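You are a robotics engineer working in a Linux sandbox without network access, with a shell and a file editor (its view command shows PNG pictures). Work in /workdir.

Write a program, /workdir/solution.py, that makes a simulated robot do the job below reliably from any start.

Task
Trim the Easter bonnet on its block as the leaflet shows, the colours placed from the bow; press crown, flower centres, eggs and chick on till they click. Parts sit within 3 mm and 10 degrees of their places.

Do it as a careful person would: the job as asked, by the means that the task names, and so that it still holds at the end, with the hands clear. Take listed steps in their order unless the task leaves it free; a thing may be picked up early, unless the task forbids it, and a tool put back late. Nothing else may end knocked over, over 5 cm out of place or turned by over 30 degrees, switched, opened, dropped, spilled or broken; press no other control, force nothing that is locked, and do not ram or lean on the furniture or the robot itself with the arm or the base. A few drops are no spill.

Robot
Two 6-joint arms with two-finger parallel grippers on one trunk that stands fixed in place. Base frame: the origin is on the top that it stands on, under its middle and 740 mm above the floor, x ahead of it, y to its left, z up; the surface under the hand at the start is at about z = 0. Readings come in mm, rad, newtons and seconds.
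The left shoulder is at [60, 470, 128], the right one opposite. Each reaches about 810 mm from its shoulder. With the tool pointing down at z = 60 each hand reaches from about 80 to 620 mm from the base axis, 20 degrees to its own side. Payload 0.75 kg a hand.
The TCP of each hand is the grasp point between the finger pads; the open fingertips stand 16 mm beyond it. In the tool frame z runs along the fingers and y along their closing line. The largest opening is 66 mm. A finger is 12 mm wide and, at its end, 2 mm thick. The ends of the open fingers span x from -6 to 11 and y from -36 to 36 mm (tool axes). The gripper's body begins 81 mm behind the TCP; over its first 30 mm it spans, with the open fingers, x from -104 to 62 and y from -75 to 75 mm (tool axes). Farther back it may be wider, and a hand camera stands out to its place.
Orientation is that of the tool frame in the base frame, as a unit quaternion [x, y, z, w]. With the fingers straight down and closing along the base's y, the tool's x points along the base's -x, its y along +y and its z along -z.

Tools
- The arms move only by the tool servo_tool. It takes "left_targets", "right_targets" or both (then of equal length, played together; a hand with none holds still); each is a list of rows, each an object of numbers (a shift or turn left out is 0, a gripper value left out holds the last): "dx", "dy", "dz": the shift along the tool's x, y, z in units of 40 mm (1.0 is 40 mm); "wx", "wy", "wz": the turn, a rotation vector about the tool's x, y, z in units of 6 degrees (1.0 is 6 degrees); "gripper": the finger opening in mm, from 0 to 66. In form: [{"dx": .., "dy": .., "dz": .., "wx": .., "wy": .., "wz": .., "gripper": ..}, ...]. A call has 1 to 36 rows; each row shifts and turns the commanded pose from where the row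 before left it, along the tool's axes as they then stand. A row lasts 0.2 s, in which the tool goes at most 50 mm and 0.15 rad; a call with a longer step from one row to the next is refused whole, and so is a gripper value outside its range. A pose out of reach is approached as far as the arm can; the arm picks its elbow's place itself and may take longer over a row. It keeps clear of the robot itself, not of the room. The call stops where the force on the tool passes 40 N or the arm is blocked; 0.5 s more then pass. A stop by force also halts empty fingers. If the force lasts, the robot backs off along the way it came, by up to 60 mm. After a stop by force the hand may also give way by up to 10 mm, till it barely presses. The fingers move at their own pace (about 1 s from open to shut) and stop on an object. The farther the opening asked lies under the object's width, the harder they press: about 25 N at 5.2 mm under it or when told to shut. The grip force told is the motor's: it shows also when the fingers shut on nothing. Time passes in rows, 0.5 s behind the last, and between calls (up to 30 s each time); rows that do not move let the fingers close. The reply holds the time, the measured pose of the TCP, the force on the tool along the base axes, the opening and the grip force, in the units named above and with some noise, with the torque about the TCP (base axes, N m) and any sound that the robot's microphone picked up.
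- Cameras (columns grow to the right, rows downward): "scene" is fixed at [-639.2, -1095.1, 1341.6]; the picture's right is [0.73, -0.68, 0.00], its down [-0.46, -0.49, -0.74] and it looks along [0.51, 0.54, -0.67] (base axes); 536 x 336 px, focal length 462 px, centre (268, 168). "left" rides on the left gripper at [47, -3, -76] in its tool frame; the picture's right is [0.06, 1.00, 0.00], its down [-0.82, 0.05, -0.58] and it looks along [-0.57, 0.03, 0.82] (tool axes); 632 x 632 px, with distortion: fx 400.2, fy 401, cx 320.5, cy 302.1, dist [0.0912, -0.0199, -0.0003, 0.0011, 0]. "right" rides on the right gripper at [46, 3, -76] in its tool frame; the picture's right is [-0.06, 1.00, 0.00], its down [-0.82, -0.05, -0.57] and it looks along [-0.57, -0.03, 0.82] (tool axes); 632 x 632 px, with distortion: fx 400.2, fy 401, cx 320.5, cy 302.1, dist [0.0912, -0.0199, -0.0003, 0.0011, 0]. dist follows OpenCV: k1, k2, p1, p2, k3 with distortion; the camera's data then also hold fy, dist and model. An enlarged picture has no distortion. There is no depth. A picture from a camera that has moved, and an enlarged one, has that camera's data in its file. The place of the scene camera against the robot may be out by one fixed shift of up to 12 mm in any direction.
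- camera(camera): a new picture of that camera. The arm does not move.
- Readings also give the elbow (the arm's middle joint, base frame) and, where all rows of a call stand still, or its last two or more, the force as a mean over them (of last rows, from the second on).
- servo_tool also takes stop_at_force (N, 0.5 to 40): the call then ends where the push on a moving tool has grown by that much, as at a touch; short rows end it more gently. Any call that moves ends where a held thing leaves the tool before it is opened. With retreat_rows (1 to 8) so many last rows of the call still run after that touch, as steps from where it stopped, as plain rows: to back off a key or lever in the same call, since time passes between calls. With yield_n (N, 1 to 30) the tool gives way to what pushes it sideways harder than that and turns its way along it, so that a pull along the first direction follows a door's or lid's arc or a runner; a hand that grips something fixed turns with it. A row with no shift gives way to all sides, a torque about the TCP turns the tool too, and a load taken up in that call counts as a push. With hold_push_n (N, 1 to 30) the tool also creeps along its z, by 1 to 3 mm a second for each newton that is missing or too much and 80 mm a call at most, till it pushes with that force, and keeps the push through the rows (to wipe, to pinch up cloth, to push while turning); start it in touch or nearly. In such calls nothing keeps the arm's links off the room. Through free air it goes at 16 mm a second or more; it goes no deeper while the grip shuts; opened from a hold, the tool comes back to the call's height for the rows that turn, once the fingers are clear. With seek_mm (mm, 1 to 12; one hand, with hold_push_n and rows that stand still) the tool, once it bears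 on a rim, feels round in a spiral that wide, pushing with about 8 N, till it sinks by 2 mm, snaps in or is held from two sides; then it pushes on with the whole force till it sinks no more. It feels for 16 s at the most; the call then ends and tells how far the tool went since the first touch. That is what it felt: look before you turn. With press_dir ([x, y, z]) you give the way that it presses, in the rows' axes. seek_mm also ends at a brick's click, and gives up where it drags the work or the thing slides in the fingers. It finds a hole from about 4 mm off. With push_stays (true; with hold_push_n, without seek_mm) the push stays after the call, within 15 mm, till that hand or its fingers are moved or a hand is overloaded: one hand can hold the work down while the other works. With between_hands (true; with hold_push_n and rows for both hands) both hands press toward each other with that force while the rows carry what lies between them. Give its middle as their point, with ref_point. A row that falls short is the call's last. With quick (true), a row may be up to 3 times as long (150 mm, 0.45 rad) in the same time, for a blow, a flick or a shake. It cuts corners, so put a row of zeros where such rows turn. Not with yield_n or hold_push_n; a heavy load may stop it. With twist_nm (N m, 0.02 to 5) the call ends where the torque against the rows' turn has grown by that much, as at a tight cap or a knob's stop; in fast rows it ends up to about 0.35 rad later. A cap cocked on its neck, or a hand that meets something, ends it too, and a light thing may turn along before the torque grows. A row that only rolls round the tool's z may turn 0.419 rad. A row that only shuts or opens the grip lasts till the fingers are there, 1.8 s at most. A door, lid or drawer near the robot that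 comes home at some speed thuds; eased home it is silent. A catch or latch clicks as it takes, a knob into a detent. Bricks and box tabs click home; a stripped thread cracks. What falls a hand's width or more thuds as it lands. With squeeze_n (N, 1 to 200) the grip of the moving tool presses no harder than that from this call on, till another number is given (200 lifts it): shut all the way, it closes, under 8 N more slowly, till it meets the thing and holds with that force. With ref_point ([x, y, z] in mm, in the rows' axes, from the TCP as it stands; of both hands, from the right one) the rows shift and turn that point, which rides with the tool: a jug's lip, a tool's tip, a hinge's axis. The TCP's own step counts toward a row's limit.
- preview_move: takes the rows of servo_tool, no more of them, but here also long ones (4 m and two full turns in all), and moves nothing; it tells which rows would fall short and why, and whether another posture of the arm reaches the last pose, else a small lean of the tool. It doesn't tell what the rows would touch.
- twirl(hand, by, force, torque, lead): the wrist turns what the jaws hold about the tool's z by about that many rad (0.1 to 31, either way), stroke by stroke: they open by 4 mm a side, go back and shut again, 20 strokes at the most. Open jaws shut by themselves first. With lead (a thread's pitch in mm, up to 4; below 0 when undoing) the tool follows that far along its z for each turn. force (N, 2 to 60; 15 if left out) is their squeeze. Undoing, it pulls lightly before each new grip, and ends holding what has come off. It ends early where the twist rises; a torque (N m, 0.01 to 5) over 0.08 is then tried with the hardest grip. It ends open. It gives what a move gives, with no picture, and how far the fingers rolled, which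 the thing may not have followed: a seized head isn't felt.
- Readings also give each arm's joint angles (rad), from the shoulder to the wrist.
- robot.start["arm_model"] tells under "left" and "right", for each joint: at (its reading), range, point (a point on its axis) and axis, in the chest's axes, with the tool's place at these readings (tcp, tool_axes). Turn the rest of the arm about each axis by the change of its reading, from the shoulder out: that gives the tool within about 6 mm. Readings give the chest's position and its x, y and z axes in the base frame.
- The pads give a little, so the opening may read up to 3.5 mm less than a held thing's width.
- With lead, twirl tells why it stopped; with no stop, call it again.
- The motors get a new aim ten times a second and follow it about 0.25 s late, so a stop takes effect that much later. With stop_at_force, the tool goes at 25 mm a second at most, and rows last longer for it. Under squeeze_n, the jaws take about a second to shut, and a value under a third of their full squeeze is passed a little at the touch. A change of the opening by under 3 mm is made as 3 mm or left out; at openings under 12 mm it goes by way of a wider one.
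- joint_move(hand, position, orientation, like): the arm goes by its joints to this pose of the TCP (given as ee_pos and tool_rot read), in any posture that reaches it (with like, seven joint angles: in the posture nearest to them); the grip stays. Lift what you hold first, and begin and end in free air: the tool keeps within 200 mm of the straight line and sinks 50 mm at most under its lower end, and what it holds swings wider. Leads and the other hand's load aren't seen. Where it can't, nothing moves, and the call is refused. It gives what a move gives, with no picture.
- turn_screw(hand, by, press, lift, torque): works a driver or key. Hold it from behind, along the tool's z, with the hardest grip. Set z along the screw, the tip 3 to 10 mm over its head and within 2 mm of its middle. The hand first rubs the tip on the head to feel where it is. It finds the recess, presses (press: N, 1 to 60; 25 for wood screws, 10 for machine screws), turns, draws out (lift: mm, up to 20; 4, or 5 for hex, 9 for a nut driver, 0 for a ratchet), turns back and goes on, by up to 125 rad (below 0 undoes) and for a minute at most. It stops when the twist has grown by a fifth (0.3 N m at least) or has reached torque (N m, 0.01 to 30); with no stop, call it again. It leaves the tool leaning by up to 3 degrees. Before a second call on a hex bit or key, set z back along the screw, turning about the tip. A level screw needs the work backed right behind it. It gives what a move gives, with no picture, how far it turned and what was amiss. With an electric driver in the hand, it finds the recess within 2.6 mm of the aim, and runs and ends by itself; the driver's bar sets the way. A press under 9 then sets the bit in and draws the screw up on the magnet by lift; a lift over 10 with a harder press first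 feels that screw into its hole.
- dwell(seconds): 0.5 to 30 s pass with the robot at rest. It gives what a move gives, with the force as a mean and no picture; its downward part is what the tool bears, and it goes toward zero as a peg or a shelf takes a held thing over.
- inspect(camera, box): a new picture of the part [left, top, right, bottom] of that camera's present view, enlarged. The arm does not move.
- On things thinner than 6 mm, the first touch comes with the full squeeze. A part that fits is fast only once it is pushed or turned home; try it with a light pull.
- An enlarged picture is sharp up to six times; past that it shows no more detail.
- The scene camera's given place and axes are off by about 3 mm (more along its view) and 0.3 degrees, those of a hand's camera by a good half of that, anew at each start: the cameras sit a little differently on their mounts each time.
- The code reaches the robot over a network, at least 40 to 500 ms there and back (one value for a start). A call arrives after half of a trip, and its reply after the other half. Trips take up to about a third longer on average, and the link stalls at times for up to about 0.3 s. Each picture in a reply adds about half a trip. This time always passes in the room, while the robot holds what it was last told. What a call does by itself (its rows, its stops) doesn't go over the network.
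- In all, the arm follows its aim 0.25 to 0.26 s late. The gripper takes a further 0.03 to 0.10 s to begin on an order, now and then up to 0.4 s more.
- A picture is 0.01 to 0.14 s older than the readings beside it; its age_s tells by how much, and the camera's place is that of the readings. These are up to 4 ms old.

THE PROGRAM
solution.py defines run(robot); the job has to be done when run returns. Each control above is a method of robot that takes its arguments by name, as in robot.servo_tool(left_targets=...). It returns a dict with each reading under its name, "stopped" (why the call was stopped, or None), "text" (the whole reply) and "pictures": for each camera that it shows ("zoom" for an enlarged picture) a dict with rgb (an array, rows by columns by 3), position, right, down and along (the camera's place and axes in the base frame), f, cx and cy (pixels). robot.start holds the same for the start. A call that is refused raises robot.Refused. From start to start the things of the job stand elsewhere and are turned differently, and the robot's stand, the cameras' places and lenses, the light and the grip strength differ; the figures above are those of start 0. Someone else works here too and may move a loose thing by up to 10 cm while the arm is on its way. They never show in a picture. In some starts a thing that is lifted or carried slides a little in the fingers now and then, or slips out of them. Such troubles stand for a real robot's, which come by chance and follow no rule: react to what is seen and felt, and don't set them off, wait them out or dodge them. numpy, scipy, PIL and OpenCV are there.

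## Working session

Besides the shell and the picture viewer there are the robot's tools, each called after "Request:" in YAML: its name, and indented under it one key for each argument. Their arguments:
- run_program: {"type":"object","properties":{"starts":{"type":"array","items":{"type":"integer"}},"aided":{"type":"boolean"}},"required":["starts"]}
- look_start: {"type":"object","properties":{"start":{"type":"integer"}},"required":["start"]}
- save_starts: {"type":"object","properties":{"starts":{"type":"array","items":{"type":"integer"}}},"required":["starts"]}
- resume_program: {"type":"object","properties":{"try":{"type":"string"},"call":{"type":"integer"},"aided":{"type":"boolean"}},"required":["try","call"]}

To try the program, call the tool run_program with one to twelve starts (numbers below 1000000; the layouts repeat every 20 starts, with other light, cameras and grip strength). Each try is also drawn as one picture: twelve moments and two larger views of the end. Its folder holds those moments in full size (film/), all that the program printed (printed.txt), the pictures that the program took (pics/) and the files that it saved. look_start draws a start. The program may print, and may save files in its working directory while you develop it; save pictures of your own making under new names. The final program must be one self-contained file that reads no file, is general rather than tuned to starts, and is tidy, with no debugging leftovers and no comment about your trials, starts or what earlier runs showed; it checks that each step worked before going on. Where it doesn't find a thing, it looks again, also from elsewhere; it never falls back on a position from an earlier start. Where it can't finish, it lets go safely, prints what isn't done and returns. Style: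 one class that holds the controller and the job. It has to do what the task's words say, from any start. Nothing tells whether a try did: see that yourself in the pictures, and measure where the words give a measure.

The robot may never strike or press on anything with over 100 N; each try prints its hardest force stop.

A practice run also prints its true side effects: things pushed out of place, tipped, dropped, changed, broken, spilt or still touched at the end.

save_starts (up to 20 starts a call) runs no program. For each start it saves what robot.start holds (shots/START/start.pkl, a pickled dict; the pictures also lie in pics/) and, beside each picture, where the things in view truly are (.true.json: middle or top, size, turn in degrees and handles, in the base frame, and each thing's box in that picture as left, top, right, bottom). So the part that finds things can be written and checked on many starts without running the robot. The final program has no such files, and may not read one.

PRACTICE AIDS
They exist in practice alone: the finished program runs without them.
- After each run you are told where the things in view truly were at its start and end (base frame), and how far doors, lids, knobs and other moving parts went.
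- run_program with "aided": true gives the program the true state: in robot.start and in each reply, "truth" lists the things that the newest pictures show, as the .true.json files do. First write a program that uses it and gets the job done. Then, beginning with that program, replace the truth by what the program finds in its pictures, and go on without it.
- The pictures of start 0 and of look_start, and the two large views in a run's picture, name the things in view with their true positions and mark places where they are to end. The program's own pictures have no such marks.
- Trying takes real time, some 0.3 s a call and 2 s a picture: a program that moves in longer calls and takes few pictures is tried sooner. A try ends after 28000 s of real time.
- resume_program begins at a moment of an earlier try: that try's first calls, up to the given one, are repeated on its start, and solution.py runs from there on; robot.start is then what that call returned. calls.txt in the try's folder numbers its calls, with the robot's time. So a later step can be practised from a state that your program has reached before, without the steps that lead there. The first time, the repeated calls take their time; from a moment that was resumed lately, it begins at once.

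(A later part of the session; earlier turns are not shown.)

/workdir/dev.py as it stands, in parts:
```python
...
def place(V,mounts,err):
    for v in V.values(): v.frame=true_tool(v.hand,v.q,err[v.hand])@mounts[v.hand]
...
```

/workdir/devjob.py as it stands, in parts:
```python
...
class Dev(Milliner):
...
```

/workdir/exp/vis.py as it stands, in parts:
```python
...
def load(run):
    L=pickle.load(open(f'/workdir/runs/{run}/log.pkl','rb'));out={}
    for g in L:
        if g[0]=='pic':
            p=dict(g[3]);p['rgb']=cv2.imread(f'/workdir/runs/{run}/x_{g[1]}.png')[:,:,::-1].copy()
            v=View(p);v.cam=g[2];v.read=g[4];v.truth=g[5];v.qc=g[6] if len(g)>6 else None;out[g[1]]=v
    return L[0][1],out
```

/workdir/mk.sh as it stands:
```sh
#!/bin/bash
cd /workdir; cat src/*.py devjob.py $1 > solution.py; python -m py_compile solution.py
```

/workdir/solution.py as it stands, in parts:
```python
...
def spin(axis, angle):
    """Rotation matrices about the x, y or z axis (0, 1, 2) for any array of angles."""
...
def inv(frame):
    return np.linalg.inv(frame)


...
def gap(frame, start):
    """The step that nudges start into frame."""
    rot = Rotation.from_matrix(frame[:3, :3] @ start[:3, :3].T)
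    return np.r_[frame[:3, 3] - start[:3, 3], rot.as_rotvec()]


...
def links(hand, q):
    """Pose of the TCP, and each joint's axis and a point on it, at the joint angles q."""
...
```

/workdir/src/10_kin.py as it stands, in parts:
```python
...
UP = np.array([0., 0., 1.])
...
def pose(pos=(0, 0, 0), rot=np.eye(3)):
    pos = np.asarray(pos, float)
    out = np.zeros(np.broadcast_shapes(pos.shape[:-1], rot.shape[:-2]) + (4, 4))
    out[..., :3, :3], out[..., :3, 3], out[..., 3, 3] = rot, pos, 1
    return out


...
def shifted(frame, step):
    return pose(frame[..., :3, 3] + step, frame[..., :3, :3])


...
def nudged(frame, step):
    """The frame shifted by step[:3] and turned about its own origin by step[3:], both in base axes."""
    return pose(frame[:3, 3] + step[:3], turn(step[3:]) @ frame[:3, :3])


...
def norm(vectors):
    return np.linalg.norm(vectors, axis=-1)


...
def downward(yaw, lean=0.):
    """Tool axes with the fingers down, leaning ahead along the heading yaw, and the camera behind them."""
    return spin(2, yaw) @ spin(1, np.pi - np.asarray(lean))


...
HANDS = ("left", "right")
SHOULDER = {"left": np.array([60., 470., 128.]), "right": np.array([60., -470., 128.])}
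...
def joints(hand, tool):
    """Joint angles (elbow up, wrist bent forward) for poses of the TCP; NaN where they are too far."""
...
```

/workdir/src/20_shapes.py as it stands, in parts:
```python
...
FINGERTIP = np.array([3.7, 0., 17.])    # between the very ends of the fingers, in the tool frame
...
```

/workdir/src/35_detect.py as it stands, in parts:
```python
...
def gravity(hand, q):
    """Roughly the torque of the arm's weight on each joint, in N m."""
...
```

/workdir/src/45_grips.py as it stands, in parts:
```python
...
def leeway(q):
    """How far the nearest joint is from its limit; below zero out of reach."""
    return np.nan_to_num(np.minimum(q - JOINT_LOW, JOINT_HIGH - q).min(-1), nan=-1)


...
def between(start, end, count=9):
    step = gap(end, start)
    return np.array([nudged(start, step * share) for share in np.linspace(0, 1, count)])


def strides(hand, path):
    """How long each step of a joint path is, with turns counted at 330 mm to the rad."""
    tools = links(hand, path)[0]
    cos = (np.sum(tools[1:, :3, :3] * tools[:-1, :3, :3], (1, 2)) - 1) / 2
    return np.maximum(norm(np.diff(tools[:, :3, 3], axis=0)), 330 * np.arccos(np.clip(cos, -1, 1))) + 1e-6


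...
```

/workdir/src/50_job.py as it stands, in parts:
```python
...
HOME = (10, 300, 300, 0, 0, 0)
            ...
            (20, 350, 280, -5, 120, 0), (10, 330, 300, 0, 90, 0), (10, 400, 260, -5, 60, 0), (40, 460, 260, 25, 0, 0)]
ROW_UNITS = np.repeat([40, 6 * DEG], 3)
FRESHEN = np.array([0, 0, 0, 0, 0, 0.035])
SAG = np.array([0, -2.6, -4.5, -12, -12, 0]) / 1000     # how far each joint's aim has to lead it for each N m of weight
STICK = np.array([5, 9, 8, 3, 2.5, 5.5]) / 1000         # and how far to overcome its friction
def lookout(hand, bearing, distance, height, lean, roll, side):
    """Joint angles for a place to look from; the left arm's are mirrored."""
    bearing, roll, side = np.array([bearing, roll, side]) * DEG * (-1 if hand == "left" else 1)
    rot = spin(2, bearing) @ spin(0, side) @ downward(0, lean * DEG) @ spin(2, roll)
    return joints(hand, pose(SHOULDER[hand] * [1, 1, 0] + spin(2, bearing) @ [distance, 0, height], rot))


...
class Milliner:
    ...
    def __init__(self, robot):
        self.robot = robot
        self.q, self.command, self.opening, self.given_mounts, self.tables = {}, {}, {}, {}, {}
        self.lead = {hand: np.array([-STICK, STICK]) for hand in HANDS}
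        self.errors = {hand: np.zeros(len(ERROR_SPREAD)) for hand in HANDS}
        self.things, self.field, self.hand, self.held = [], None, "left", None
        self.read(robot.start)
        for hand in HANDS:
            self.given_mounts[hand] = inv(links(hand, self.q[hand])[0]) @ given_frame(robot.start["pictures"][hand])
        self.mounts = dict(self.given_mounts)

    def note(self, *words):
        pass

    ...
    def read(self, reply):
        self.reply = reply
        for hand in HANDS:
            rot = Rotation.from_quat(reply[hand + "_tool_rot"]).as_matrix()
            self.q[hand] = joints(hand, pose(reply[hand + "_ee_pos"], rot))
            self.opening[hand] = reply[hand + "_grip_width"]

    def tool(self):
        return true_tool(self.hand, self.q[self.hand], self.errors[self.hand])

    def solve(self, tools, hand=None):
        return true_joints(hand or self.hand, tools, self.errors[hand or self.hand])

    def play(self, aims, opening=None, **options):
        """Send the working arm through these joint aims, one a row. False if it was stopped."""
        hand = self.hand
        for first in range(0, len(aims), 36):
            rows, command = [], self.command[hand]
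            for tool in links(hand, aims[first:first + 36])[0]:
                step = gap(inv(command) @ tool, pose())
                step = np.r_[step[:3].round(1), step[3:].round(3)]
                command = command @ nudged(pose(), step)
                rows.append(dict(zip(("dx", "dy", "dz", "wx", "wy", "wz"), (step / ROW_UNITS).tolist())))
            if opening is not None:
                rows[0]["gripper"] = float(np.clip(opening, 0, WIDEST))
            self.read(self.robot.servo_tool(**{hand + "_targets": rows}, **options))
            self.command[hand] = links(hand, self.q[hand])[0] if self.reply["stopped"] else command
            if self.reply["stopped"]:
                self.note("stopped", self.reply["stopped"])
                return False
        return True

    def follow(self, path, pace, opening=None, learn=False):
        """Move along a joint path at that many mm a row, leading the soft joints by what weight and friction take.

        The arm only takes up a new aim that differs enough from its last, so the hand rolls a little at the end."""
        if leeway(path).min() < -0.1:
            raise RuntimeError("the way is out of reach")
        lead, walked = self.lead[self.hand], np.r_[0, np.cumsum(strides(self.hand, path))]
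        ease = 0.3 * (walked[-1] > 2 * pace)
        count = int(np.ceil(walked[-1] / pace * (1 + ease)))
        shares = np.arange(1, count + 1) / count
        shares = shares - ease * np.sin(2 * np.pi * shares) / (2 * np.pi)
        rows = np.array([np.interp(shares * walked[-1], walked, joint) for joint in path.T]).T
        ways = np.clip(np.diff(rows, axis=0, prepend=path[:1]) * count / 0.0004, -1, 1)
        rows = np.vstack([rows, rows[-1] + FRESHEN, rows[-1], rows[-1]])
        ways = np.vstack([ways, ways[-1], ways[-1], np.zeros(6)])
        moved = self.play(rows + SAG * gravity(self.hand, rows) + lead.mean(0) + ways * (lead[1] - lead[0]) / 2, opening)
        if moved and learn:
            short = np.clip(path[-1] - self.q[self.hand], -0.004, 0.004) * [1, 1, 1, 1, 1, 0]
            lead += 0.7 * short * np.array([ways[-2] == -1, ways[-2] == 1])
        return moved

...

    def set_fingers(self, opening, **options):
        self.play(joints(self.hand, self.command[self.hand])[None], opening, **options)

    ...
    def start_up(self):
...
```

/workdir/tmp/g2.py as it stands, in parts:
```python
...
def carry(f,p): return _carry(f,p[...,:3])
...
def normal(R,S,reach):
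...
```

```bash
cd /workdir; python - <<'EOF'
import re
s=open('src/50_job.py').read()
a=s.index('    def follow(self'); b=s.index('    def set_fingers')
s=s[:a]+'''    def follow(self, path, pace, opening=None, **options):
        """Move along a joint path at that many mm a row, leading the soft joints by what weight and friction take."""
        if leeway(path).min() < -0.1:
            raise RuntimeError("the way is out of reach")
        walked = np.r_[0, np.cumsum(strides(self.hand, path))]
        ease = 0.3 * (walked[-1] > 2 * pace)
        count = int(np.ceil(walked[-1] / pace * (1 + ease)))
        shares = np.arange(1, count + 1) / count
        shares = shares - ease * np.sin(2 * np.pi * shares) / (2 * np.pi)
        rows = np.array([np.interp(shares * walked[-1], walked, joint) for joint in path.T]).T
        ways = np.clip(np.diff(rows, axis=0, prepend=path[:1]) * count / 0.001, -1, 1)
        rows, ways = np.vstack([rows, rows[-1], rows[-1], rows[-1]]), np.vstack([ways, ways[-1], ways[-1], np.zeros(6)])
        weight = gravity(self.hand, rows)
        return self.play(rows + SAG * weight + ways * (STICK + DRAG * np.abs(weight)), opening, **options)

    def glide(self, tool, pace=10., opening=None, **options):
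        """Move the TCP straight to that pose."""
        return self.follow(self.solve(between(self.tool(), tool)), pace, opening, **options)

    def slide(self, step, pace=10., **options):
        return self.glide(shifted(self.tool(), step), pace, **options)

    def settle(self, tool, point=FINGERTIP, tolerance=0.5):
        """Bring the TCP to that pose through free air, and correct it till that point of the tool is in its place."""
        self.glide(tool)
        for attempt in range(8):
            off = (carry(tool, point[None]) - carry(self.tool(), point[None]))[0]
            if norm(off * [1, 1, 0.3]) < tolerance * (1 + attempt / 10):
                break
            self.slide(off * 0.9)
        self.note("settled", attempt, off)

'''+s[b:]
s=s.replace('''FRESHEN = np.array([0, 0, 0, 0, 0, 0.035])
''','')
s=re.sub(r'SAG = np.array.*\nSTICK = .*\n','''SAG = np.array([0, -2.6, -2.8, -12, -12, 0]) / 1000     # how far each joint's aim has to lead it for each N m of weight,
STICK = np.array([4.4, 3, 6, 2, 2, 4]) / 1000           # how far to overcome its friction,
DRAG = np.array([0, 0.7, 0, 0, 0, 0]) / 1000            # and how much that grows with the weight
''',s)
s=s.replace("        self.lead = {hand: np.array([-STICK, STICK]) for hand in HANDS}\n","")
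open('src/50_job.py','w').write(s)
EOF
cat > exp/e18.py <<'EOF'
def run(robot):
    m=Dev(robot);m.start_up();rng=np.random.default_rng(0);R=[];N=[];m.note=lambda *a:N.append(a[1]) if a[0]=='settled' else None
    for h,P,yaw in(('left',[334,23,90],-1),('left',[300,300,60],0),('left',[420,150,80],-2),('right',[334,-23,90],1.5),('right',[200,-250,60],0),('right',[400,-150,40],2.)):
        m.hand=h;T=pose(P,downward(yaw));m.follow(np.linspace(m.q[h],m.solve(T),20),26)
        for k in range(5):
            T1=shifted(T,rng.normal(size=3)*[3,3,1]);m.glide(shifted(T1,UP*15+rng.normal(size=3)*8))
            err=lambda T:carry(T,FINGERTIP[None])[0]-carry(m.tool(),FINGERTIP[None])[0]
            m.settle(T1);out=[err(T1)]
            for d in (4.5,9,25):
                m.slide(err(shifted(T1,-UP*d)),3);out.append(err(shifted(T1,-UP*d)))
            R.append(out)
        print(np.array(R[-5:]).mean(0).ravel())
        m.follow(np.linspace(m.q[h],lookout(h,*HOME),20),26)
    o=np.array(R);print('lat rms',np.sqrt(np.mean(np.sum(o[...,:2]**2,-1),0)),'max',norm(o[...,:2]).max(0),'z rms',np.sqrt(np.mean(o[...,2]**2,0)),N)
EOF
./mk.sh exp/e18.py
```

```text
(no output)
```

Request:
run_program:
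  starts: [2]
  aided: true

```text
start 2: the program ran to its end; ended at 593 s after 298 calls; force stops 0; side effects: none; picture: runs/025_start2/film.png
truly, at the start (base frame, mm): wooden hat block middle [339.0, 68.0, 34.0], turned -103.0 degrees; bonnet brim middle [220.0, 348.0, 13.0], turned -92.0 degrees; lilac hatband middle [449.0, 230.0, 7.0], turned -31.0 degrees; yarn nest middle [391.0, 452.0, 7.0], turned -59.0 degrees; felt leaf ring middle [194.0, -85.0, 6.0], turned -80.0 degrees; large pink flower middle [424.0, -306.0, 9.0], turned 20.0 degrees; small purple flower middle [193.0, -156.0, 9.0], turned 179.0 degrees; felt leaf ring middle [101.0, -153.0, 6.0], turned 127.0 degrees; large lilac flower middle [335.0, -261.0, 9.0], turned -73.0 degrees; small white flower middle [155.0, -344.0, 9.0], turned -75.0 degrees; felt leaf ring middle [248.0, -300.0, 6.0], turned -57.0 degrees; large purple flower middle [173.0, 29.0, 9.0], turned -15.0 degrees; small pink flower middle [346.0, -130.0, 9.0], turned -29.0 degrees; bonnet crown middle [492.0, 399.0, 26.0], turned 147.0 degrees; felt chick middle [431.0, 306.0, 12.0], turned -84.0 degrees; flower centre middle [296.0, -178.0, 8.0], turned 33.0 degrees
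truly, at the end (base frame, mm): wooden hat block middle [339.0, 68.0, 34.0], turned -103.0 degrees; bonnet brim middle [220.0, 348.0, 13.0], turned -92.0 degrees; lilac hatband middle [449.0, 230.0, 7.0], turned -31.0 degrees; yarn nest middle [391.0, 452.0, 7.0], turned -59.0 degrees; felt leaf ring middle [194.0, -85.0, 6.0], turned -80.0 degrees; large pink flower middle [424.0, -306.0, 9.0], turned 20.0 degrees; small purple flower middle [193.0, -156.0, 9.0], turned 179.0 degrees; felt leaf ring middle [101.0, -153.0, 6.0], turned 127.0 degrees; large lilac flower middle [335.0, -261.0, 9.0], turned -73.0 degrees; small white flower middle [155.0, -344.0, 9.0], turned -75.0 degrees; felt leaf ring middle [248.0, -300.0, 6.0], turned -57.0 degrees; large purple flower middle [173.0, 29.0, 9.0], turned -15.0 degrees; small pink flower middle [346.0, -130.0, 9.0], turned -29.0 degrees; bonnet crown middle [492.0, 399.0, 26.0], turned 147.0 degrees; felt chick middle [431.0, 306.0, 12.0], turned -84.0 degrees; flower centre middle [296.0, -178.0, 8.0], turned 33.0 degrees
[-0.07  0.29  0.91  0.36  0.14 -1.09  0.1   1.   -1.36 -0.13  1.85 -3.04]
[-0.2   0.18 -0.25 -0.68  1.13 -0.93 -0.57  1.18 -1.6  -0.52  1.65 -1.05]
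[-0.44  0.34  0.73 -0.51  0.94 -1.46 -1.04  1.74 -2.35 -0.67  0.86 -3.32]
[-0.23 -0.06 -0.28 -0.33 -0.51 -1.95 -0.05  0.   -1.17 -0.84 -1.06 -3.01]
[ 0.01 -0.14 -0.32  0.27 -0.6  -0.79  0.16 -0.16 -0.83 -0.9  -0.45 -0.45]
[ 0.02 -0.03  0.48 -0.75 -0.77 -1.9  -0.68 -0.7  -2.46  0.01 -0.31 -2.33]
lat rms [0.57 1.32 1.51 1.56] max [1.27 2.26 3.39 2.59] z rms [1.02 1.65 1.98 2.55] [2, 7, 1, 5, 7, 7, 1, 7, 6, 0, 7, 2, 6, 3, 7, 3, 5, 2, 7, 1, 6, 3, 6, 7, 2, 3, 3, 7, 3, 5]
```

```bash
cd /workdir; cat > exp/e19.py <<'EOF'
def run(robot):
    m=Dev(robot);m.start_up();rng=np.random.default_rng(0);L=[];m.note=lambda *a:None
    f0=m.follow
    def follow(path,pace,opening=None,**o):
        r=f0(path,pace,opening,**o);L.append((m.hand,path[0],path[-2],path[-1],m.q[m.hand],pace));return r
    m.follow=follow
    for h,P,yaw in(('left',[334,23,110],-1),('left',[300,300,110],0),('left',[420,150,110],-2),('left',[200,330,110],-.5),('right',[334,-23,110],1.5),('right',[200,-250,110],0),('right',[400,-150,110],2.),('right',[330,100,110],1.)):
        m.hand=h;T=pose(P,downward(yaw));m.follow(np.linspace(m.q[h],m.solve(T),20),26)
        for k in range(7):
            T1=nudged(T,rng.normal(size=6)*[12,12,4,.04,.04,.1]);m.glide(T1)
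            m.slide(-UP*rng.uniform(4,12),3);m.slide(rng.normal(size=3)*1.)
        m.follow(np.linspace(m.q[h],lookout(h,*HOME),20),26)
    pickle.dump(L,open('log.pkl','wb'))
EOF
./mk.sh exp/e19.py
```

```text
(no output)
```

Request:
run_program:
  starts: [2,23]
  aided: true

```text
start 2: the program crashed; ended at 377 s after 163 calls; force stops 0; side effects: none; picture: runs/026_start2/film.png
truly, at the start (base frame, mm): wooden hat block middle [339.0, 68.0, 34.0], turned -103.0 degrees; bonnet brim middle [220.0, 348.0, 13.0], turned -92.0 degrees; lilac hatband middle [449.0, 230.0, 7.0], turned -31.0 degrees; yarn nest middle [391.0, 452.0, 7.0], turned -59.0 degrees; felt leaf ring middle [194.0, -85.0, 6.0], turned -80.0 degrees; large pink flower middle [424.0, -306.0, 9.0], turned 20.0 degrees; small purple flower middle [193.0, -156.0, 9.0], turned 179.0 degrees; felt leaf ring middle [101.0, -153.0, 6.0], turned 127.0 degrees; large lilac flower middle [335.0, -261.0, 9.0], turned -73.0 degrees; small white flower middle [155.0, -344.0, 9.0], turned -75.0 degrees; felt leaf ring middle [248.0, -300.0, 6.0], turned -57.0 degrees; large purple flower middle [173.0, 29.0, 9.0], turned -15.0 degrees; small pink flower middle [346.0, -130.0, 9.0], turned -29.0 degrees; bonnet crown middle [492.0, 399.0, 26.0], turned 147.0 degrees; felt chick middle [431.0, 306.0, 12.0], turned -84.0 degrees; flower centre middle [296.0, -178.0, 8.0], turned 33.0 degrees
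truly, at the end (base frame, mm): wooden hat block middle [339.0, 68.0, 34.0], turned -103.0 degrees; bonnet brim middle [220.0, 348.0, 13.0], turned -92.0 degrees; lilac hatband middle [449.0, 230.0, 7.0], turned -31.0 degrees; yarn nest middle [391.0, 452.0, 7.0], turned -59.0 degrees; felt leaf ring middle [194.0, -85.0, 6.0], turned -80.0 degrees; large pink flower middle [424.0, -306.0, 9.0], turned 20.0 degrees; small purple flower middle [193.0, -156.0, 9.0], turned 179.0 degrees; felt leaf ring middle [101.0, -153.0, 6.0], turned 127.0 degrees; large lilac flower middle [335.0, -261.0, 9.0], turned -73.0 degrees; small white flower middle [155.0, -344.0, 9.0], turned -75.0 degrees; felt leaf ring middle [248.0, -300.0, 6.0], turned -57.0 degrees; large purple flower middle [173.0, 29.0, 9.0], turned -15.0 degrees; small pink flower middle [346.0, -130.0, 9.0], turned -29.0 degrees; bonnet crown middle [492.0, 399.0, 26.0], turned 147.0 degrees; felt chick middle [431.0, 306.0, 12.0], turned -84.0 degrees; flower centre middle [296.0, -178.0, 8.0], turned 33.0 degrees
Traceback (most recent call last):
  File "solution.py", line 1358, in run
    m.hand=h;T=pose(P,downward(yaw));m.follow(np.linspace(m.q[h],m.solve(T),20),26)
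                                     ~~~~~~~~^^^^^^^^^^^^^^^^^^^^^^^^^^^^^^^^^^^^^^
  File "solution.py", line 1355, in follow
    r=f0(path,pace,opening,**o);L.append((m.hand,path[0],path[-2],path[-1],m.q[m.hand],pace));return r
  File "solution.py", line 987, in follow
    raise RuntimeError("the way is out of reach")
RuntimeError: the way is out of reach

start 23: the program crashed; ended at 395 s after 163 calls; force stops 0; side effects: none; picture: runs/026_start23/film.png
truly, at the start (base frame, mm): wooden hat block middle [326.0, 140.0, 34.0], turned -95.0 degrees; bonnet brim middle [302.0, 361.0, 13.0], turned -106.0 degrees; lilac hatband middle [476.0, 275.0, 7.0], turned -80.0 degrees; yarn nest middle [483.0, 442.0, 7.0], turned 112.0 degrees; felt leaf ring middle [251.0, -21.0, 6.0], turned -84.0 degrees; large pink flower middle [377.0, -107.0, 9.0], turned -100.0 degrees; small purple flower middle [88.0, -86.0, 9.0], turned -65.0 degrees; felt leaf ring middle [105.0, 16.0, 6.0], turned -175.0 degrees; large lilac flower middle [352.0, -190.0, 9.0], turned 0.0 degrees; small white flower middle [417.0, -10.0, 9.0], turned 131.0 degrees; felt leaf ring middle [244.0, -231.0, 6.0], turned -159.0 degrees; large purple flower middle [335.0, -27.0, 9.0], turned -42.0 degrees; small pink flower middle [155.0, -67.0, 9.0], turned -74.0 degrees; bonnet crown middle [462.0, 188.0, 26.0], turned -80.0 degrees; felt chick middle [421.0, 554.0, 12.0], turned 96.0 degrees; flower centre middle [487.0, 349.0, 8.0], turned 132.0 degrees
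truly, at the end (base frame, mm): wooden hat block middle [326.0, 140.0, 34.0], turned -95.0 degrees; bonnet brim middle [302.0, 361.0, 13.0], turned -106.0 degrees; lilac hatband middle [476.0, 275.0, 7.0], turned -80.0 degrees; yarn nest middle [483.0, 442.0, 7.0], turned 112.0 degrees; felt leaf ring middle [251.0, -21.0, 6.0], turned -84.0 degrees; large pink flower middle [377.0, -107.0, 9.0], turned -100.0 degrees; small purple flower middle [88.0, -86.0, 9.0], turned -65.0 degrees; felt leaf ring middle [105.0, 16.0, 6.0], turned -175.0 degrees; large lilac flower middle [352.0, -190.0, 9.0], turned 0.0 degrees; small white flower middle [417.0, -10.0, 9.0], turned 131.0 degrees; felt leaf ring middle [244.0, -231.0, 6.0], turned -159.0 degrees; large purple flower middle [335.0, -27.0, 9.0], turned -42.0 degrees; small pink flower middle [155.0, -67.0, 9.0], turned -74.0 degrees; bonnet crown middle [462.0, 188.0, 26.0], turned -80.0 degrees; felt chick middle [421.0, 554.0, 12.0], turned 96.0 degrees; flower centre middle [487.0, 349.0, 8.0], turned 132.0 degrees
Traceback (most recent call last):
  File "solution.py", line 1358, in run
    m.hand=h;T=pose(P,downward(yaw));m.follow(np.linspace(m.q[h],m.solve(T),20),26)
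                                     ~~~~~~~~^^^^^^^^^^^^^^^^^^^^^^^^^^^^^^^^^^^^^^
  File "solution.py", line 1355, in follow
    r=f0(path,pace,opening,**o);L.append((m.hand,path[0],path[-2],path[-1],m.q[m.hand],pace));return r
  File "solution.py", line 987, in follow
    raise RuntimeError("the way is out of reach")
RuntimeError: the way is out of reach
```

```bash
cd /workdir; sed -i "s/('right',\[330,100,110\],1.)/('right',[280,-100,110],1.)/" exp/e19.py; ./mk.sh exp/e19.py
```

```text
(no output)
```

Request:
run_program:
  starts: [2,23]
  aided: true

```text
start 2: the program ran to its end; ended at 434 s after 186 calls; force stops 0; side effects: none; picture: runs/027_start2/film.png
truly, at the start (base frame, mm): wooden hat block middle [339.0, 68.0, 34.0], turned -103.0 degrees; bonnet brim middle [220.0, 348.0, 13.0], turned -92.0 degrees; lilac hatband middle [449.0, 230.0, 7.0], turned -31.0 degrees; yarn nest middle [391.0, 452.0, 7.0], turned -59.0 degrees; felt leaf ring middle [194.0, -85.0, 6.0], turned -80.0 degrees; large pink flower middle [424.0, -306.0, 9.0], turned 20.0 degrees; small purple flower middle [193.0, -156.0, 9.0], turned 179.0 degrees; felt leaf ring middle [101.0, -153.0, 6.0], turned 127.0 degrees; large lilac flower middle [335.0, -261.0, 9.0], turned -73.0 degrees; small white flower middle [155.0, -344.0, 9.0], turned -75.0 degrees; felt leaf ring middle [248.0, -300.0, 6.0], turned -57.0 degrees; large purple flower middle [173.0, 29.0, 9.0], turned -15.0 degrees; small pink flower middle [346.0, -130.0, 9.0], turned -29.0 degrees; bonnet crown middle [492.0, 399.0, 26.0], turned 147.0 degrees; felt chick middle [431.0, 306.0, 12.0], turned -84.0 degrees; flower centre middle [296.0, -178.0, 8.0], turned 33.0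 degrees
truly, at the end (base frame, mm): wooden hat block middle [339.0, 68.0, 34.0], turned -103.0 degrees; bonnet brim middle [220.0, 348.0, 13.0], turned -92.0 degrees; lilac hatband middle [449.0, 230.0, 7.0], turned -31.0 degrees; yarn nest middle [391.0, 452.0, 7.0], turned -59.0 degrees; felt leaf ring middle [194.0, -85.0, 6.0], turned -80.0 degrees; large pink flower middle [424.0, -306.0, 9.0], turned 20.0 degrees; small purple flower middle [193.0, -156.0, 9.0], turned 179.0 degrees; felt leaf ring middle [101.0, -153.0, 6.0], turned 127.0 degrees; large lilac flower middle [335.0, -261.0, 9.0], turned -73.0 degrees; small white flower middle [155.0, -344.0, 9.0], turned -75.0 degrees; felt leaf ring middle [248.0, -300.0, 6.0], turned -57.0 degrees; large purple flower middle [173.0, 29.0, 9.0], turned -15.0 degrees; small pink flower middle [346.0, -130.0, 9.0], turned -29.0 degrees; bonnet crown middle [492.0, 399.0, 26.0], turned 147.0 degrees; felt chick middle [431.0, 306.0, 12.0], turned -84.0 degrees; flower centre middle [296.0, -178.0, 8.0], turned 33.0 degrees

start 23: the program ran to its end; ended at 455 s after 186 calls; force stops 0; side effects: none; picture: runs/027_start23/film.png
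truly, at the start (base frame, mm): wooden hat block middle [326.0, 140.0, 34.0], turned -95.0 degrees; bonnet brim middle [302.0, 361.0, 13.0], turned -106.0 degrees; lilac hatband middle [476.0, 275.0, 7.0], turned -80.0 degrees; yarn nest middle [483.0, 442.0, 7.0], turned 112.0 degrees; felt leaf ring middle [251.0, -21.0, 6.0], turned -84.0 degrees; large pink flower middle [377.0, -107.0, 9.0], turned -100.0 degrees; small purple flower middle [88.0, -86.0, 9.0], turned -65.0 degrees; felt leaf ring middle [105.0, 16.0, 6.0], turned -175.0 degrees; large lilac flower middle [352.0, -190.0, 9.0], turned 0.0 degrees; small white flower middle [417.0, -10.0, 9.0], turned 131.0 degrees; felt leaf ring middle [244.0, -231.0, 6.0], turned -159.0 degrees; large purple flower middle [335.0, -27.0, 9.0], turned -42.0 degrees; small pink flower middle [155.0, -67.0, 9.0], turned -74.0 degrees; bonnet crown middle [462.0, 188.0, 26.0], turned -80.0 degrees; felt chick middle [421.0, 554.0, 12.0], turned 96.0 degrees; flower centre middle [487.0, 349.0, 8.0], turned 132.0 degrees
truly, at the end (base frame, mm): wooden hat block middle [326.0, 140.0, 34.0], turned -95.0 degrees; bonnet brim middle [302.0, 361.0, 13.0], turned -106.0 degrees; lilac hatband middle [476.0, 275.0, 7.0], turned -80.0 degrees; yarn nest middle [483.0, 442.0, 7.0], turned 112.0 degrees; felt leaf ring middle [251.0, -21.0, 6.0], turned -84.0 degrees; large pink flower middle [377.0, -107.0, 9.0], turned -100.0 degrees; small purple flower middle [88.0, -86.0, 9.0], turned -65.0 degrees; felt leaf ring middle [105.0, 16.0, 6.0], turned -175.0 degrees; large lilac flower middle [352.0, -190.0, 9.0], turned 0.0 degrees; small white flower middle [417.0, -10.0, 9.0], turned 131.0 degrees; felt leaf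 ring middle [244.0, -231.0, 6.0], turned -159.0 degrees; large purple flower middle [335.0, -27.0, 9.0], turned -42.0 degrees; small pink flower middle [155.0, -67.0, 9.0], turned -74.0 degrees; bonnet crown middle [462.0, 188.0, 26.0], turned -80.0 degrees; felt chick middle [421.0, 554.0, 12.0], turned 96.0 degrees; flower centre middle [487.0, 349.0, 8.0], turned 132.0 degrees
```

```bash
cd /workdir; cat > tmp/ld.py <<'EOF'
import pickle,sys,glob
exec(open('/workdir/solution.py').read().split('import pickle,os')[0])
np.set_printoptions(precision=2,suppress=True,linewidth=200)
for r in sorted(glob.glob('/workdir/runs/027*')):
    L=pickle.load(open(r+'/log.pkl','rb'))
    for h in HANDS:
        M=[l for l in L if l[0]==h];q0,q1,g,q=[np.array([l[k] for l in M]) for k in(1,2,3,4)];pace=np.array([l[5] for l in M])
        W=gravity(h,g);d=g-q0;print(r[-10:],h)
        for j in range(5):
            k=(abs(d[:,j])>0.008)&(np.sign(d[:,j])==np.sign((g-q1)[:,j]));s=np.sign(d[k,j]);w=W[k,j]
            y=(SAG[j]*w+s*(STICK[j]+DRAG[j]*abs(w))+g[k,j]-q[k,j])*1000
            A=np.c_[np.ones(k.sum()),w,s,s*abs(w)][:,[0,2] if j==0 else [0,1,2,3] if j==1 else [0,1,2]]
            c=np.linalg.lstsq(A,y,rcond=None)[0];e=y-A@c
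            print('  J',j+1,k.sum(),c,'sd',e.std().round(2),'now',np.sqrt(np.mean((g-q)[k,j]**2)).round(4)*1000,'w',w.min().round(1),w.max().round(1),'slow',np.mean((e*s)[pace[k]==3]).round(1) if (pace[k]==3).any() else '')
EOF
python tmp/ld.py
```

```text
027_start2 left
  J 1 35 [-0.05  4.58] sd 2.86 now 2.9 w 0.0 0.0 slow 
  J 2 48 [-2.05 -2.43  3.42  1.3 ] sd 2.57 now 4.5 w 1.7 8.9 slow -0.1
  J 3 65 [ 0.03 -2.41  8.36] sd 3.74 now 4.8999999999999995 w 3.4 3.9 slow 0.5
  J 4 29 [  2.43 -42.94   1.37] sd 2.36 now 3.3 w -0.0 0.0 slow 
  J 5 63 [ -1.29 -10.83   1.69] sd 3.45 now 3.7 w -0.1 0.0 slow 0.8
027_start2 right
  J 1 31 [0.79 4.79] sd 2.03 now 2.2 w 0.0 0.0 slow 
  J 2 45 [ 1.51 -2.67  0.12  1.49] sd 2.53 now 3.7 w 2.8 8.7 slow 0.3
  J 3 69 [-18.     2.27   7.28] sd 4.15 now 4.5 w 3.4 3.9 slow 1.2
  J 4 26 [-0.42 14.68  2.17] sd 2.02 now 2.2 w -0.1 0.1 slow 
  J 5 62 [ -0.16 -22.96   1.66] sd 3.36 now 3.4 w -0.1 0.1 slow 0.5
27_start23 left
  J 1 36 [-1.34  4.9 ] sd 2.05 now 2.5 w 0.0 0.0 slow 
  J 2 49 [-1.69 -2.45  2.05  1.48] sd 2.33 now 4.3 w 1.7 8.9 slow -0.5
  J 3 65 [-4.61 -1.39  6.93] sd 3.35 now 3.6 w 3.3 3.9 slow -0.5
  J 4 29 [  3.21 -11.23   2.09] sd 2.1 now 3.8 w -0.0 0.0 slow 
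  J 5 64 [-0.08  1.6   1.96] sd 2.97 now 3.0 w -0.1 0.0 slow 0.0
27_start23 right
  J 1 31 [0.15 5.33] sd 1.78 now 2.0 w 0.0 0.0 slow 
  J 2 44 [-0.94 -2.41  3.71  1.14] sd 2.1 now 4.1000000000000005 w 2.8 8.7 slow -0.1
  J 3 68 [ 1.68 -3.06  6.79] sd 2.92 now 3.2 w 3.4 3.9 slow 0.1
  J 4 28 [ -1.42 -64.95   1.4 ] sd 2.08 now 2.6 w -0.1 0.1 slow 
  J 5 62 [-0.85 -7.84  1.82] sd 2.58 now 2.7 w -0.1 0.1 slow 0.3
```

```bash
cd /workdir; cat > tmp/ld2.py <<'EOF'
import pickle,sys,glob
exec(open('/workdir/solution.py').read().split('import pickle,os')[0])
np.set_printoptions(precision=1,suppress=True,linewidth=200)
r='/workdir/runs/027_start23';L=pickle.load(open(r+'/log.pkl','rb'))
E=[];H=[]
for i,(h,q0,q1,g,q,pace) in enumerate(L):
    T=links(h,g)[0];e=gap(links(h,q)[0],T);R=spin(2,g[0]);d=gap(T,links(h,q0)[0])
    if i<45: print(h[0],pace,'move',d[:3]@R,d[3:]@R*1000,'err',e[:3]@R,e[3:]@R*1000)
    C=links(h,g+SAG*gravity(h,g))[0][:3,:3];rot=Rotation.from_matrix(C);hyp=[]
    for c in (Rotation.from_quat(rot.as_quat().round(2)),Rotation.from_rotvec(rot.as_rotvec().round(2)),Rotation.from_euler('xyz',rot.as_euler('xyz').round(2))):
        hyp.append((c*rot.inv()).as_rotvec())
    E.append(e[3:]);H.append(hyp)
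E=np.array(E);H=np.array(H)
for k in range(3): print([round(np.corrcoef(E[:,a],H[:,k,a])[0,1],2) for a in range(3)])
EOF
python tmp/ld2.py
```

```text
l 26 move [ 322.3 -226.8 -184.3] [   5.6  -18.1 -825.7] err [0.5 0.5 3.1] [ 0.5 -8.9  1.1]
l 10.0 move [ 1.6 -0.  -0.5] [19.8  1.4 35.1] err [-0.3  0.6  2.6] [-2.4 -7.6  3.4]
l 3 move [-0.   0.  -8.9] [0. 0. 0.] err [-0.9 -0.2 -0. ] [-1.   1.7 -2.7]
l 10.0 move [ 1.1  0.4 -1.3] [0. 0. 0.] err [0.1 0.5 2.8] [-0.7 -2.7 -0. ]
l 10.0 move [-6.2 -8.2 -7.1] [  23.4  -15.5 -110.1] err [ 0.8  0.4 -2.6] [-3.9  2.3  2.7]
l 3 move [ -0.    0.  -10.9] [-0.  0.  0.] err [ 1.  -0.6  3.5] [ -1.3 -10.    1.5]
l 10.0 move [-0.5 -0.1  1. ] [-0. -0. -0.] err [ 0.2  0.  -1. ] [-1.   1.7  0. ]
l 10.0 move [-11.6  13.9  16.6] [-52.8  72.2  78.2] err [-0.3  0.6 -0.6] [-0.8  3.6  0.7]
l 3 move [  0.  -0. -12.] [ 0.  0. -0.] err [1.  0.1 3.5] [ 1.1 -6.2  0.1]
l 10.0 move [-0.1 -1.   0.2] [ 0. -0.  0.] err [ 0.8  1.  -0.1] [-1.6 -5.4  1.8]
l 10.0 move [  9.7 -19.4  11.1] [28.8  1.3 23.4] err [-1.2  1.3  2. ] [-1.4 -3.1 -0.4]
l 3 move [ 0.  -0.  -7.9] [ 0. -0. -0.] err [-1.   0.2  0.3] [-0.4  4.5  0. ]
l 10.0 move [-0.7  0.3  1.5] [ 0. -0.  0.] err [-0.7 -0.4 -1.1] [ 0.6  2.8 -0. ]
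l 10.0 move [-15.6   6.6  11.2] [  3.3   5.3 -66.6] err [ 0.9  0.  -1.6] [-1.9 -1.4  0.3]
l 3 move [-0.   0.  -5.8] [0. 0. 0.] err [-1.7 -0.3 -1.4] [0.5 7.2 0. ]
l 10.0 move [-0.5  2.6  1.3] [-0. -0.  0.] err [ 0.7 -0.6 -0.5] [-0.8 -2.7  0. ]
l 10.0 move [38.6 -1.2  2.6] [ 54.3 -39.2  69.6] err [0.5 0.3 2.5] [-1.3 -4.8 -1. ]
l 3 move [-0.  -0.  -7.6] [-0.  0. -0.] err [-0.6 -0.4 -0.8] [-2.8  0.7 -1.8]
l 10.0 move [ 1.4  0.  -0.7] [-0. -0.  0.] err [ 1.2 -0.4  2. ] [ 0.9 -8.9 -0.2]
l 10.0 move [-7.7 -7.4 11.6] [-75.1   6.7 -63.2] err [ 0.4  0.6 -2.3] [ 1.3  5.3 -2.6]
l 3 move [-0.  -0.  -5.6] [-0. -0. -0.] err [ 0.  -0.6  1.1] [-1.7 -1.   1.7]
l 10.0 move [ 0.1  1.5 -2.2] [ 0. -0. -0.] err [ 0.2 -1.2  0.9] [-0.7 -2.7  0. ]
l 26 move [-45.4 407.7 191.1] [ 25.   -2.  852.1] err [ 1.8 -0.5 -0.9] [-2.  -0.2 -3.7]
l 26 move [  21.1 -128.6 -189.1] [  1.6   1.2 178.2] err [-1.6 -0.5  1. ] [-3.5  4.9 -2. ]
l 10.0 move [-2.2  7.7  3. ] [ -56.5   43.8 -130. ] err [-0.1 -0.2  0.1] [-3.5  4.   1.9]
l 3 move [  0.    0.  -11.6] [ 0. -0.  0.] err [ 0.3 -0.5  0.7] [-1.8 -0.9  0.1]
l 10.0 move [0.8 0.5 2. ] [0. 0. 0.] err [-0.7 -0.8 -0.8] [-3.7  2.5 -2. ]
l 10.0 move [ 10.3 -10.8   4.1] [  64.7 -112.9  197.7] err [ 1.3  0.  -0.2] [-4.1 -1.8 -1.2]
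l 3 move [ 0.   0.  -4.9] [-0.  0.  0.] err [ 0.6 -0.5  0.2] [-1.6 -1.2 -0. ]
l 10.0 move [1.5 0.1 1.7] [ 0. -0. -0.] err [-0.6 -0.1 -0.4] [-1.2  1.6 -0. ]
l 10.0 move [-21.4  20.4   3.4] [-15.8  60.1  40.1] err [ 0.4 -0.4 -0.4] [-2.8  3.   0.9]
l 3 move [  0.    0.  -11.1] [ 0. -0. -0.] err [ 0.2 -0.6  0.6] [-2.1 -3.9 -2. ]
l 10.0 move [ 0.2 -1.4 -1.4] [ 0.  0. -0.] err [-0.1  0.5  0.5] [-2.8  0.5 -0. ]
l 10.0 move [11.   0.8 12.8] [ -16.7    9.2 -230.3] err [ 0.6 -0.5  0.3] [-6.   0.4 -2.1]
l 3 move [ 0.   0.  -4.3] [ 0. -0. -0.] err [ 0.5 -0.7  0.8] [-2.7 -3.6  0.1]
l 10.0 move [ 1.7 -1.6  0.4] [-0. -0.  0.] err [-0.8 -0.3  0.3] [-1.   6.3 -0.2]
l 10.0 move [ -6.8 -13.2   2.9] [57.1 20.3 53.5] err [-0.2  0.4  0.3] [-6.8  3.  -0.1]
l 3 move [ -0.   -0.  -10.7] [-0.  0.  0.] err [ 0.3 -0.3  0. ] [-0.6 -2.8  2. ]
l 10.0 move [0.1 1.1 1.2] [-0.  0.  0.] err [ 0.9 -0.1 -0.6] [-1.7 -1.1 -2. ]
l 10.0 move [ 8.4 14.9 10.4] [-32.2 -60.2  -0. ] err [1.3 0.5 0.5] [-0.5 -1.  -3. ]
l 3 move [-0. -0. -5.] [-0.  0.  0.] err [ 1.2 -0.   0.4] [-1.8 -0.9  2. ]
l 10.0 move [-0.   0.3 -0.6] [ 0.  0. -0.] err [-1.3 -0.  -0.9] [-4.6  4.3 -2.2]
l 10.0 move [ -4.3 -32.1   6.4] [29.8 89.4 77. ] err [-0.3 -0.6 -0.1] [-1.8 -5.  -4.5]
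l 3 move [  0.    0.  -11.7] [0. 0. 0.] err [ 0.2 -0.3  0.5] [-0.4 -2.8 -4. ]
l 10.0 move [ 0.4  1.8 -2.4] [-0.  0. -0.] err [ 0.3 -0.4 -0.1] [-1.6 -1.2 -2. ]
[np.float64(-0.03), np.float64(0.09), np.float64(0.05)]
[np.float64(-0.03), np.float64(0.06), np.float64(0.01)]
[np.float64(0.02), np.float64(-0.02), np.float64(-0.12)]
```

```bash
cd /workdir; python - <<'EOF'
import re
s=open('src/50_job.py').read()
a=s.index('    def slide(self'); b=s.index('    def set_fingers')
s=s[:a]+'''    def shift(self, steps, **options):
        """Shift the aim by these steps, one a row, without turning it; the joints then trail it steadily."""
        return self.play(shifted(self.command[self.hand], np.cumsum(steps, 0)), **options)

    def sink(self, depth, pace=2.5, **options):
        count = int(np.ceil(abs(depth) / pace))
        return self.shift([-UP * depth / count] * count, **options)

    def settle(self, tool, point=FINGERTIP, tolerance=0.5):
        """Come down to that pose from above, and again with a better aim till that point of the tool is in its place."""
        self.glide(shifted(tool, UP * RUN_IN))
        self.sink(RUN_IN + 3)
        arm = (tool[:3, 3] - SHOULDER[self.hand]) * [1, 1, 0]
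        for attempt in range(7):
            off = (carry(tool, point[None]) - carry(self.tool(), point[None]))[0]
            self.errs.append(off)
            if norm(off * [1, 1, 0.25]) < tolerance * (1 + attempt / 10):
                break
            swing = np.cross(UP, arm)
            swing *= STICK[0] * np.clip(swing @ off / norm(arm) / 0.4, -1, 1)
            self.shift([UP * RUN_IN + 0.8 * off + swing, 0 * UP, 0 * UP, -swing, *np.outer([0.3, 0.25, 0.2, 0.15, 0.1], -UP * RUN_IN)])
        self.note("settled", attempt, off)

'''+s[b:]
s=s.replace('''    def play(self, aims, opening=None, **options):
        """Send the working arm through these joint aims, one a row. False if it was stopped."""''','''    def play(self, aims, opening=None, **options):
        """Send the working arm's aim through these poses, one a row. False if it was stopped."""''')
s=s.replace("for tool in links(hand, aims[first:first + 36])[0]:","for tool in aims[first:first + 36]:")
s=s.replace("        return self.play(rows + SAG * weight + ways * (STICK + DRAG * np.abs(weight)), opening, **options)",
"        return self.play(links(self.hand, rows + SAG * weight + ways * (STICK + DRAG * np.abs(weight)))[0], opening, **options)")
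s=s.replace("self.play(joints(self.hand, self.command[self.hand])[None], opening, **options)","self.play(self.command[self.hand][None], opening, **options)")
s=s.replace("[0, -2.6, -2.8, -12, -12, 0]","[0, -2.65, -2.5, -12, -12, 0]").replace("[4.4, 3, 6, 2, 2, 4]) / 1000    ","[4.8, 2.5, 7.2, 1.8, 1.8, 4]) / 1000").replace("[0, 0.7, 0, 0, 0, 0]","[0, 1.3, 0, 0, 0, 0]")
s=s.replace("ROW_UNITS =","RUN_IN = 11.\nROW_UNITS =")
open('src/50_job.py','w').write(s)
EOF
cat > exp/e18.py <<'EOF'
def run(robot):
    m=Dev(robot);m.start_up();rng=np.random.default_rng(0);R=[];N=[];m.note=lambda *a:N.append(a[1]) if a[0]=='settled' else None
    for h,P,yaw in(('left',[334,23,90],-1),('left',[300,300,60],0),('left',[420,150,80],-2),('right',[334,-23,90],1.5),('right',[200,-250,60],0),('right',[400,-150,40],2.)):
        m.hand=h;T=pose(P,downward(yaw));m.follow(np.linspace(m.q[h],m.solve(T),20),26);Q=spin(2,m.q[h][0])
        for k in range(4):
            T1=shifted(T,rng.normal(size=3)*[3,3,1]);m.glide(shifted(T1,UP*15+rng.normal(size=3)*8));m.errs=[]
            err=lambda T:carry(T,FINGERTIP[None])[0]-carry(m.tool(),FINGERTIP[None])[0]
            m.settle(T1);out=[err(T1)]
            if k==0: print((np.array(m.errs)@Q).round(1).tolist())
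            for d in (4.5,9,25):
                m.sink(-err(shifted(T1,-UP*d))[2]);out.append(err(shifted(T1,-UP*d)))
            R.append(out@Q)
        print(np.array(R[-4:]).mean(0).ravel())
        m.follow(np.linspace(m.q[h],lookout(h,*HOME),20),26)
    o=np.array(R);print('rms',np.sqrt(np.mean(o**2,0)).T,'max',norm(o[...,:2]).max(0),N)
EOF
./mk.sh exp/e18.py
```

```text
(no output)
```

Request:
run_program:
  starts: [2]
  aided: true

```text
start 2: the program ran to its end; ended at 527 s after 240 calls; force stops 0; side effects: none; picture: runs/028_start2/film.png
truly, at the start (base frame, mm): wooden hat block middle [339.0, 68.0, 34.0], turned -103.0 degrees; bonnet brim middle [220.0, 348.0, 13.0], turned -92.0 degrees; lilac hatband middle [449.0, 230.0, 7.0], turned -31.0 degrees; yarn nest middle [391.0, 452.0, 7.0], turned -59.0 degrees; felt leaf ring middle [194.0, -85.0, 6.0], turned -80.0 degrees; large pink flower middle [424.0, -306.0, 9.0], turned 20.0 degrees; small purple flower middle [193.0, -156.0, 9.0], turned 179.0 degrees; felt leaf ring middle [101.0, -153.0, 6.0], turned 127.0 degrees; large lilac flower middle [335.0, -261.0, 9.0], turned -73.0 degrees; small white flower middle [155.0, -344.0, 9.0], turned -75.0 degrees; felt leaf ring middle [248.0, -300.0, 6.0], turned -57.0 degrees; large purple flower middle [173.0, 29.0, 9.0], turned -15.0 degrees; small pink flower middle [346.0, -130.0, 9.0], turned -29.0 degrees; bonnet crown middle [492.0, 399.0, 26.0], turned 147.0 degrees; felt chick middle [431.0, 306.0, 12.0], turned -84.0 degrees; flower centre middle [296.0, -178.0, 8.0], turned 33.0 degrees
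truly, at the end (base frame, mm): wooden hat block middle [339.0, 68.0, 34.0], turned -103.0 degrees; bonnet brim middle [220.0, 348.0, 13.0], turned -92.0 degrees; lilac hatband middle [449.0, 230.0, 7.0], turned -31.0 degrees; yarn nest middle [391.0, 452.0, 7.0], turned -59.0 degrees; felt leaf ring middle [194.0, -85.0, 6.0], turned -80.0 degrees; large pink flower middle [424.0, -306.0, 9.0], turned 20.0 degrees; small purple flower middle [193.0, -156.0, 9.0], turned 179.0 degrees; felt leaf ring middle [101.0, -153.0, 6.0], turned 127.0 degrees; large lilac flower middle [335.0, -261.0, 9.0], turned -73.0 degrees; small white flower middle [155.0, -344.0, 9.0], turned -75.0 degrees; felt leaf ring middle [218.0, -231.0, 6.0], turned -56.0 degrees; large purple flower middle [173.0, 29.0, 9.0], turned -15.0 degrees; small pink flower middle [346.0, -130.0, 9.0], turned -29.0 degrees; bonnet crown middle [492.0, 399.0, 26.0], turned 147.0 degrees; felt chick middle [431.0, 306.0, 12.0], turned -84.0 degrees; flower centre middle [296.0, -178.0, 8.0], turned 33.0 degrees
[[-2.3, -0.5, -2.4], [1.1, 0.2, 5.3], [-0.8, -0.2, -2.2], [0.0, 0.3, 0.1]]
[-0.07 -0.08 -0.53 -0.53 -0.08 -1.85 -0.52  0.14 -1.86  0.09  0.1  -2.42]
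[[-2.5, -0.3, -0.5], [-1.4, 0.7, -0.7], [-0.8, 0.4, -0.2], [-0.1, -0.4, 0.3]]
[ 0.07 -0.23  0.29  0.23 -0.31 -0.48  0.32 -0.24  0.07  0.13 -0.21  0.24]
[[-2.1, 0.0, -5.6], [-1.1, -0.1, -2.0], [-1.3, 0.0, 0.3], [1.4, -0.0, 3.8], [-0.3, 0.1, -0.6]]
[-0.01  0.    0.48  0.46 -0.04 -1.06 -0.15  0.18 -2.73 -0.35  0.15 -0.23]
[[-1.2, -0.9, -2.2], [-1.0, 1.3, -1.5], [0.5, 0.4, 3.1], [0.2, 0.1, 0.0]]
[ 0.08 -0.04  1.24  0.06  0.06 -0.71  0.18 -0.03 -1.65  0.13  0.03 -3.45]
[[-3.4, 0.3, -0.9], [-0.1, 0.1, 0.1]]
[-0.07 -0.09  0.27 -0.04 -0.11 -0.06 -0.32  0.08 -0.11 -0.68  0.11  0.57]
[[-3.8, -0.4, -4.9], [0.7, -0.7, 1.3], [0.6, -0.4, 0.5], [0.0, 1.5, 0.1], [-0.1, 1.2, -0.2], [-0.8, -0.6, -1.2], [-1.1, -0.7, -1.3]]
[ 0.24 -0.19  0.88 -0.4  -0.18 -1.32 -0.55 -0.09 -0.69 -0.71 -0.07 -0.72]
rms [[0.42 0.7  0.68 0.69]
 [0.28 0.29 0.3  0.25]
 [1.11 1.34 1.79 2.15]] max [1.45 1.38 1.25 1.37] [3, 3, 6, 6, 3, 4, 2, 3, 4, 1, 6, 4, 3, 5, 3, 2, 1, 3, 1, 2, 6, 4, 2, 1]
```

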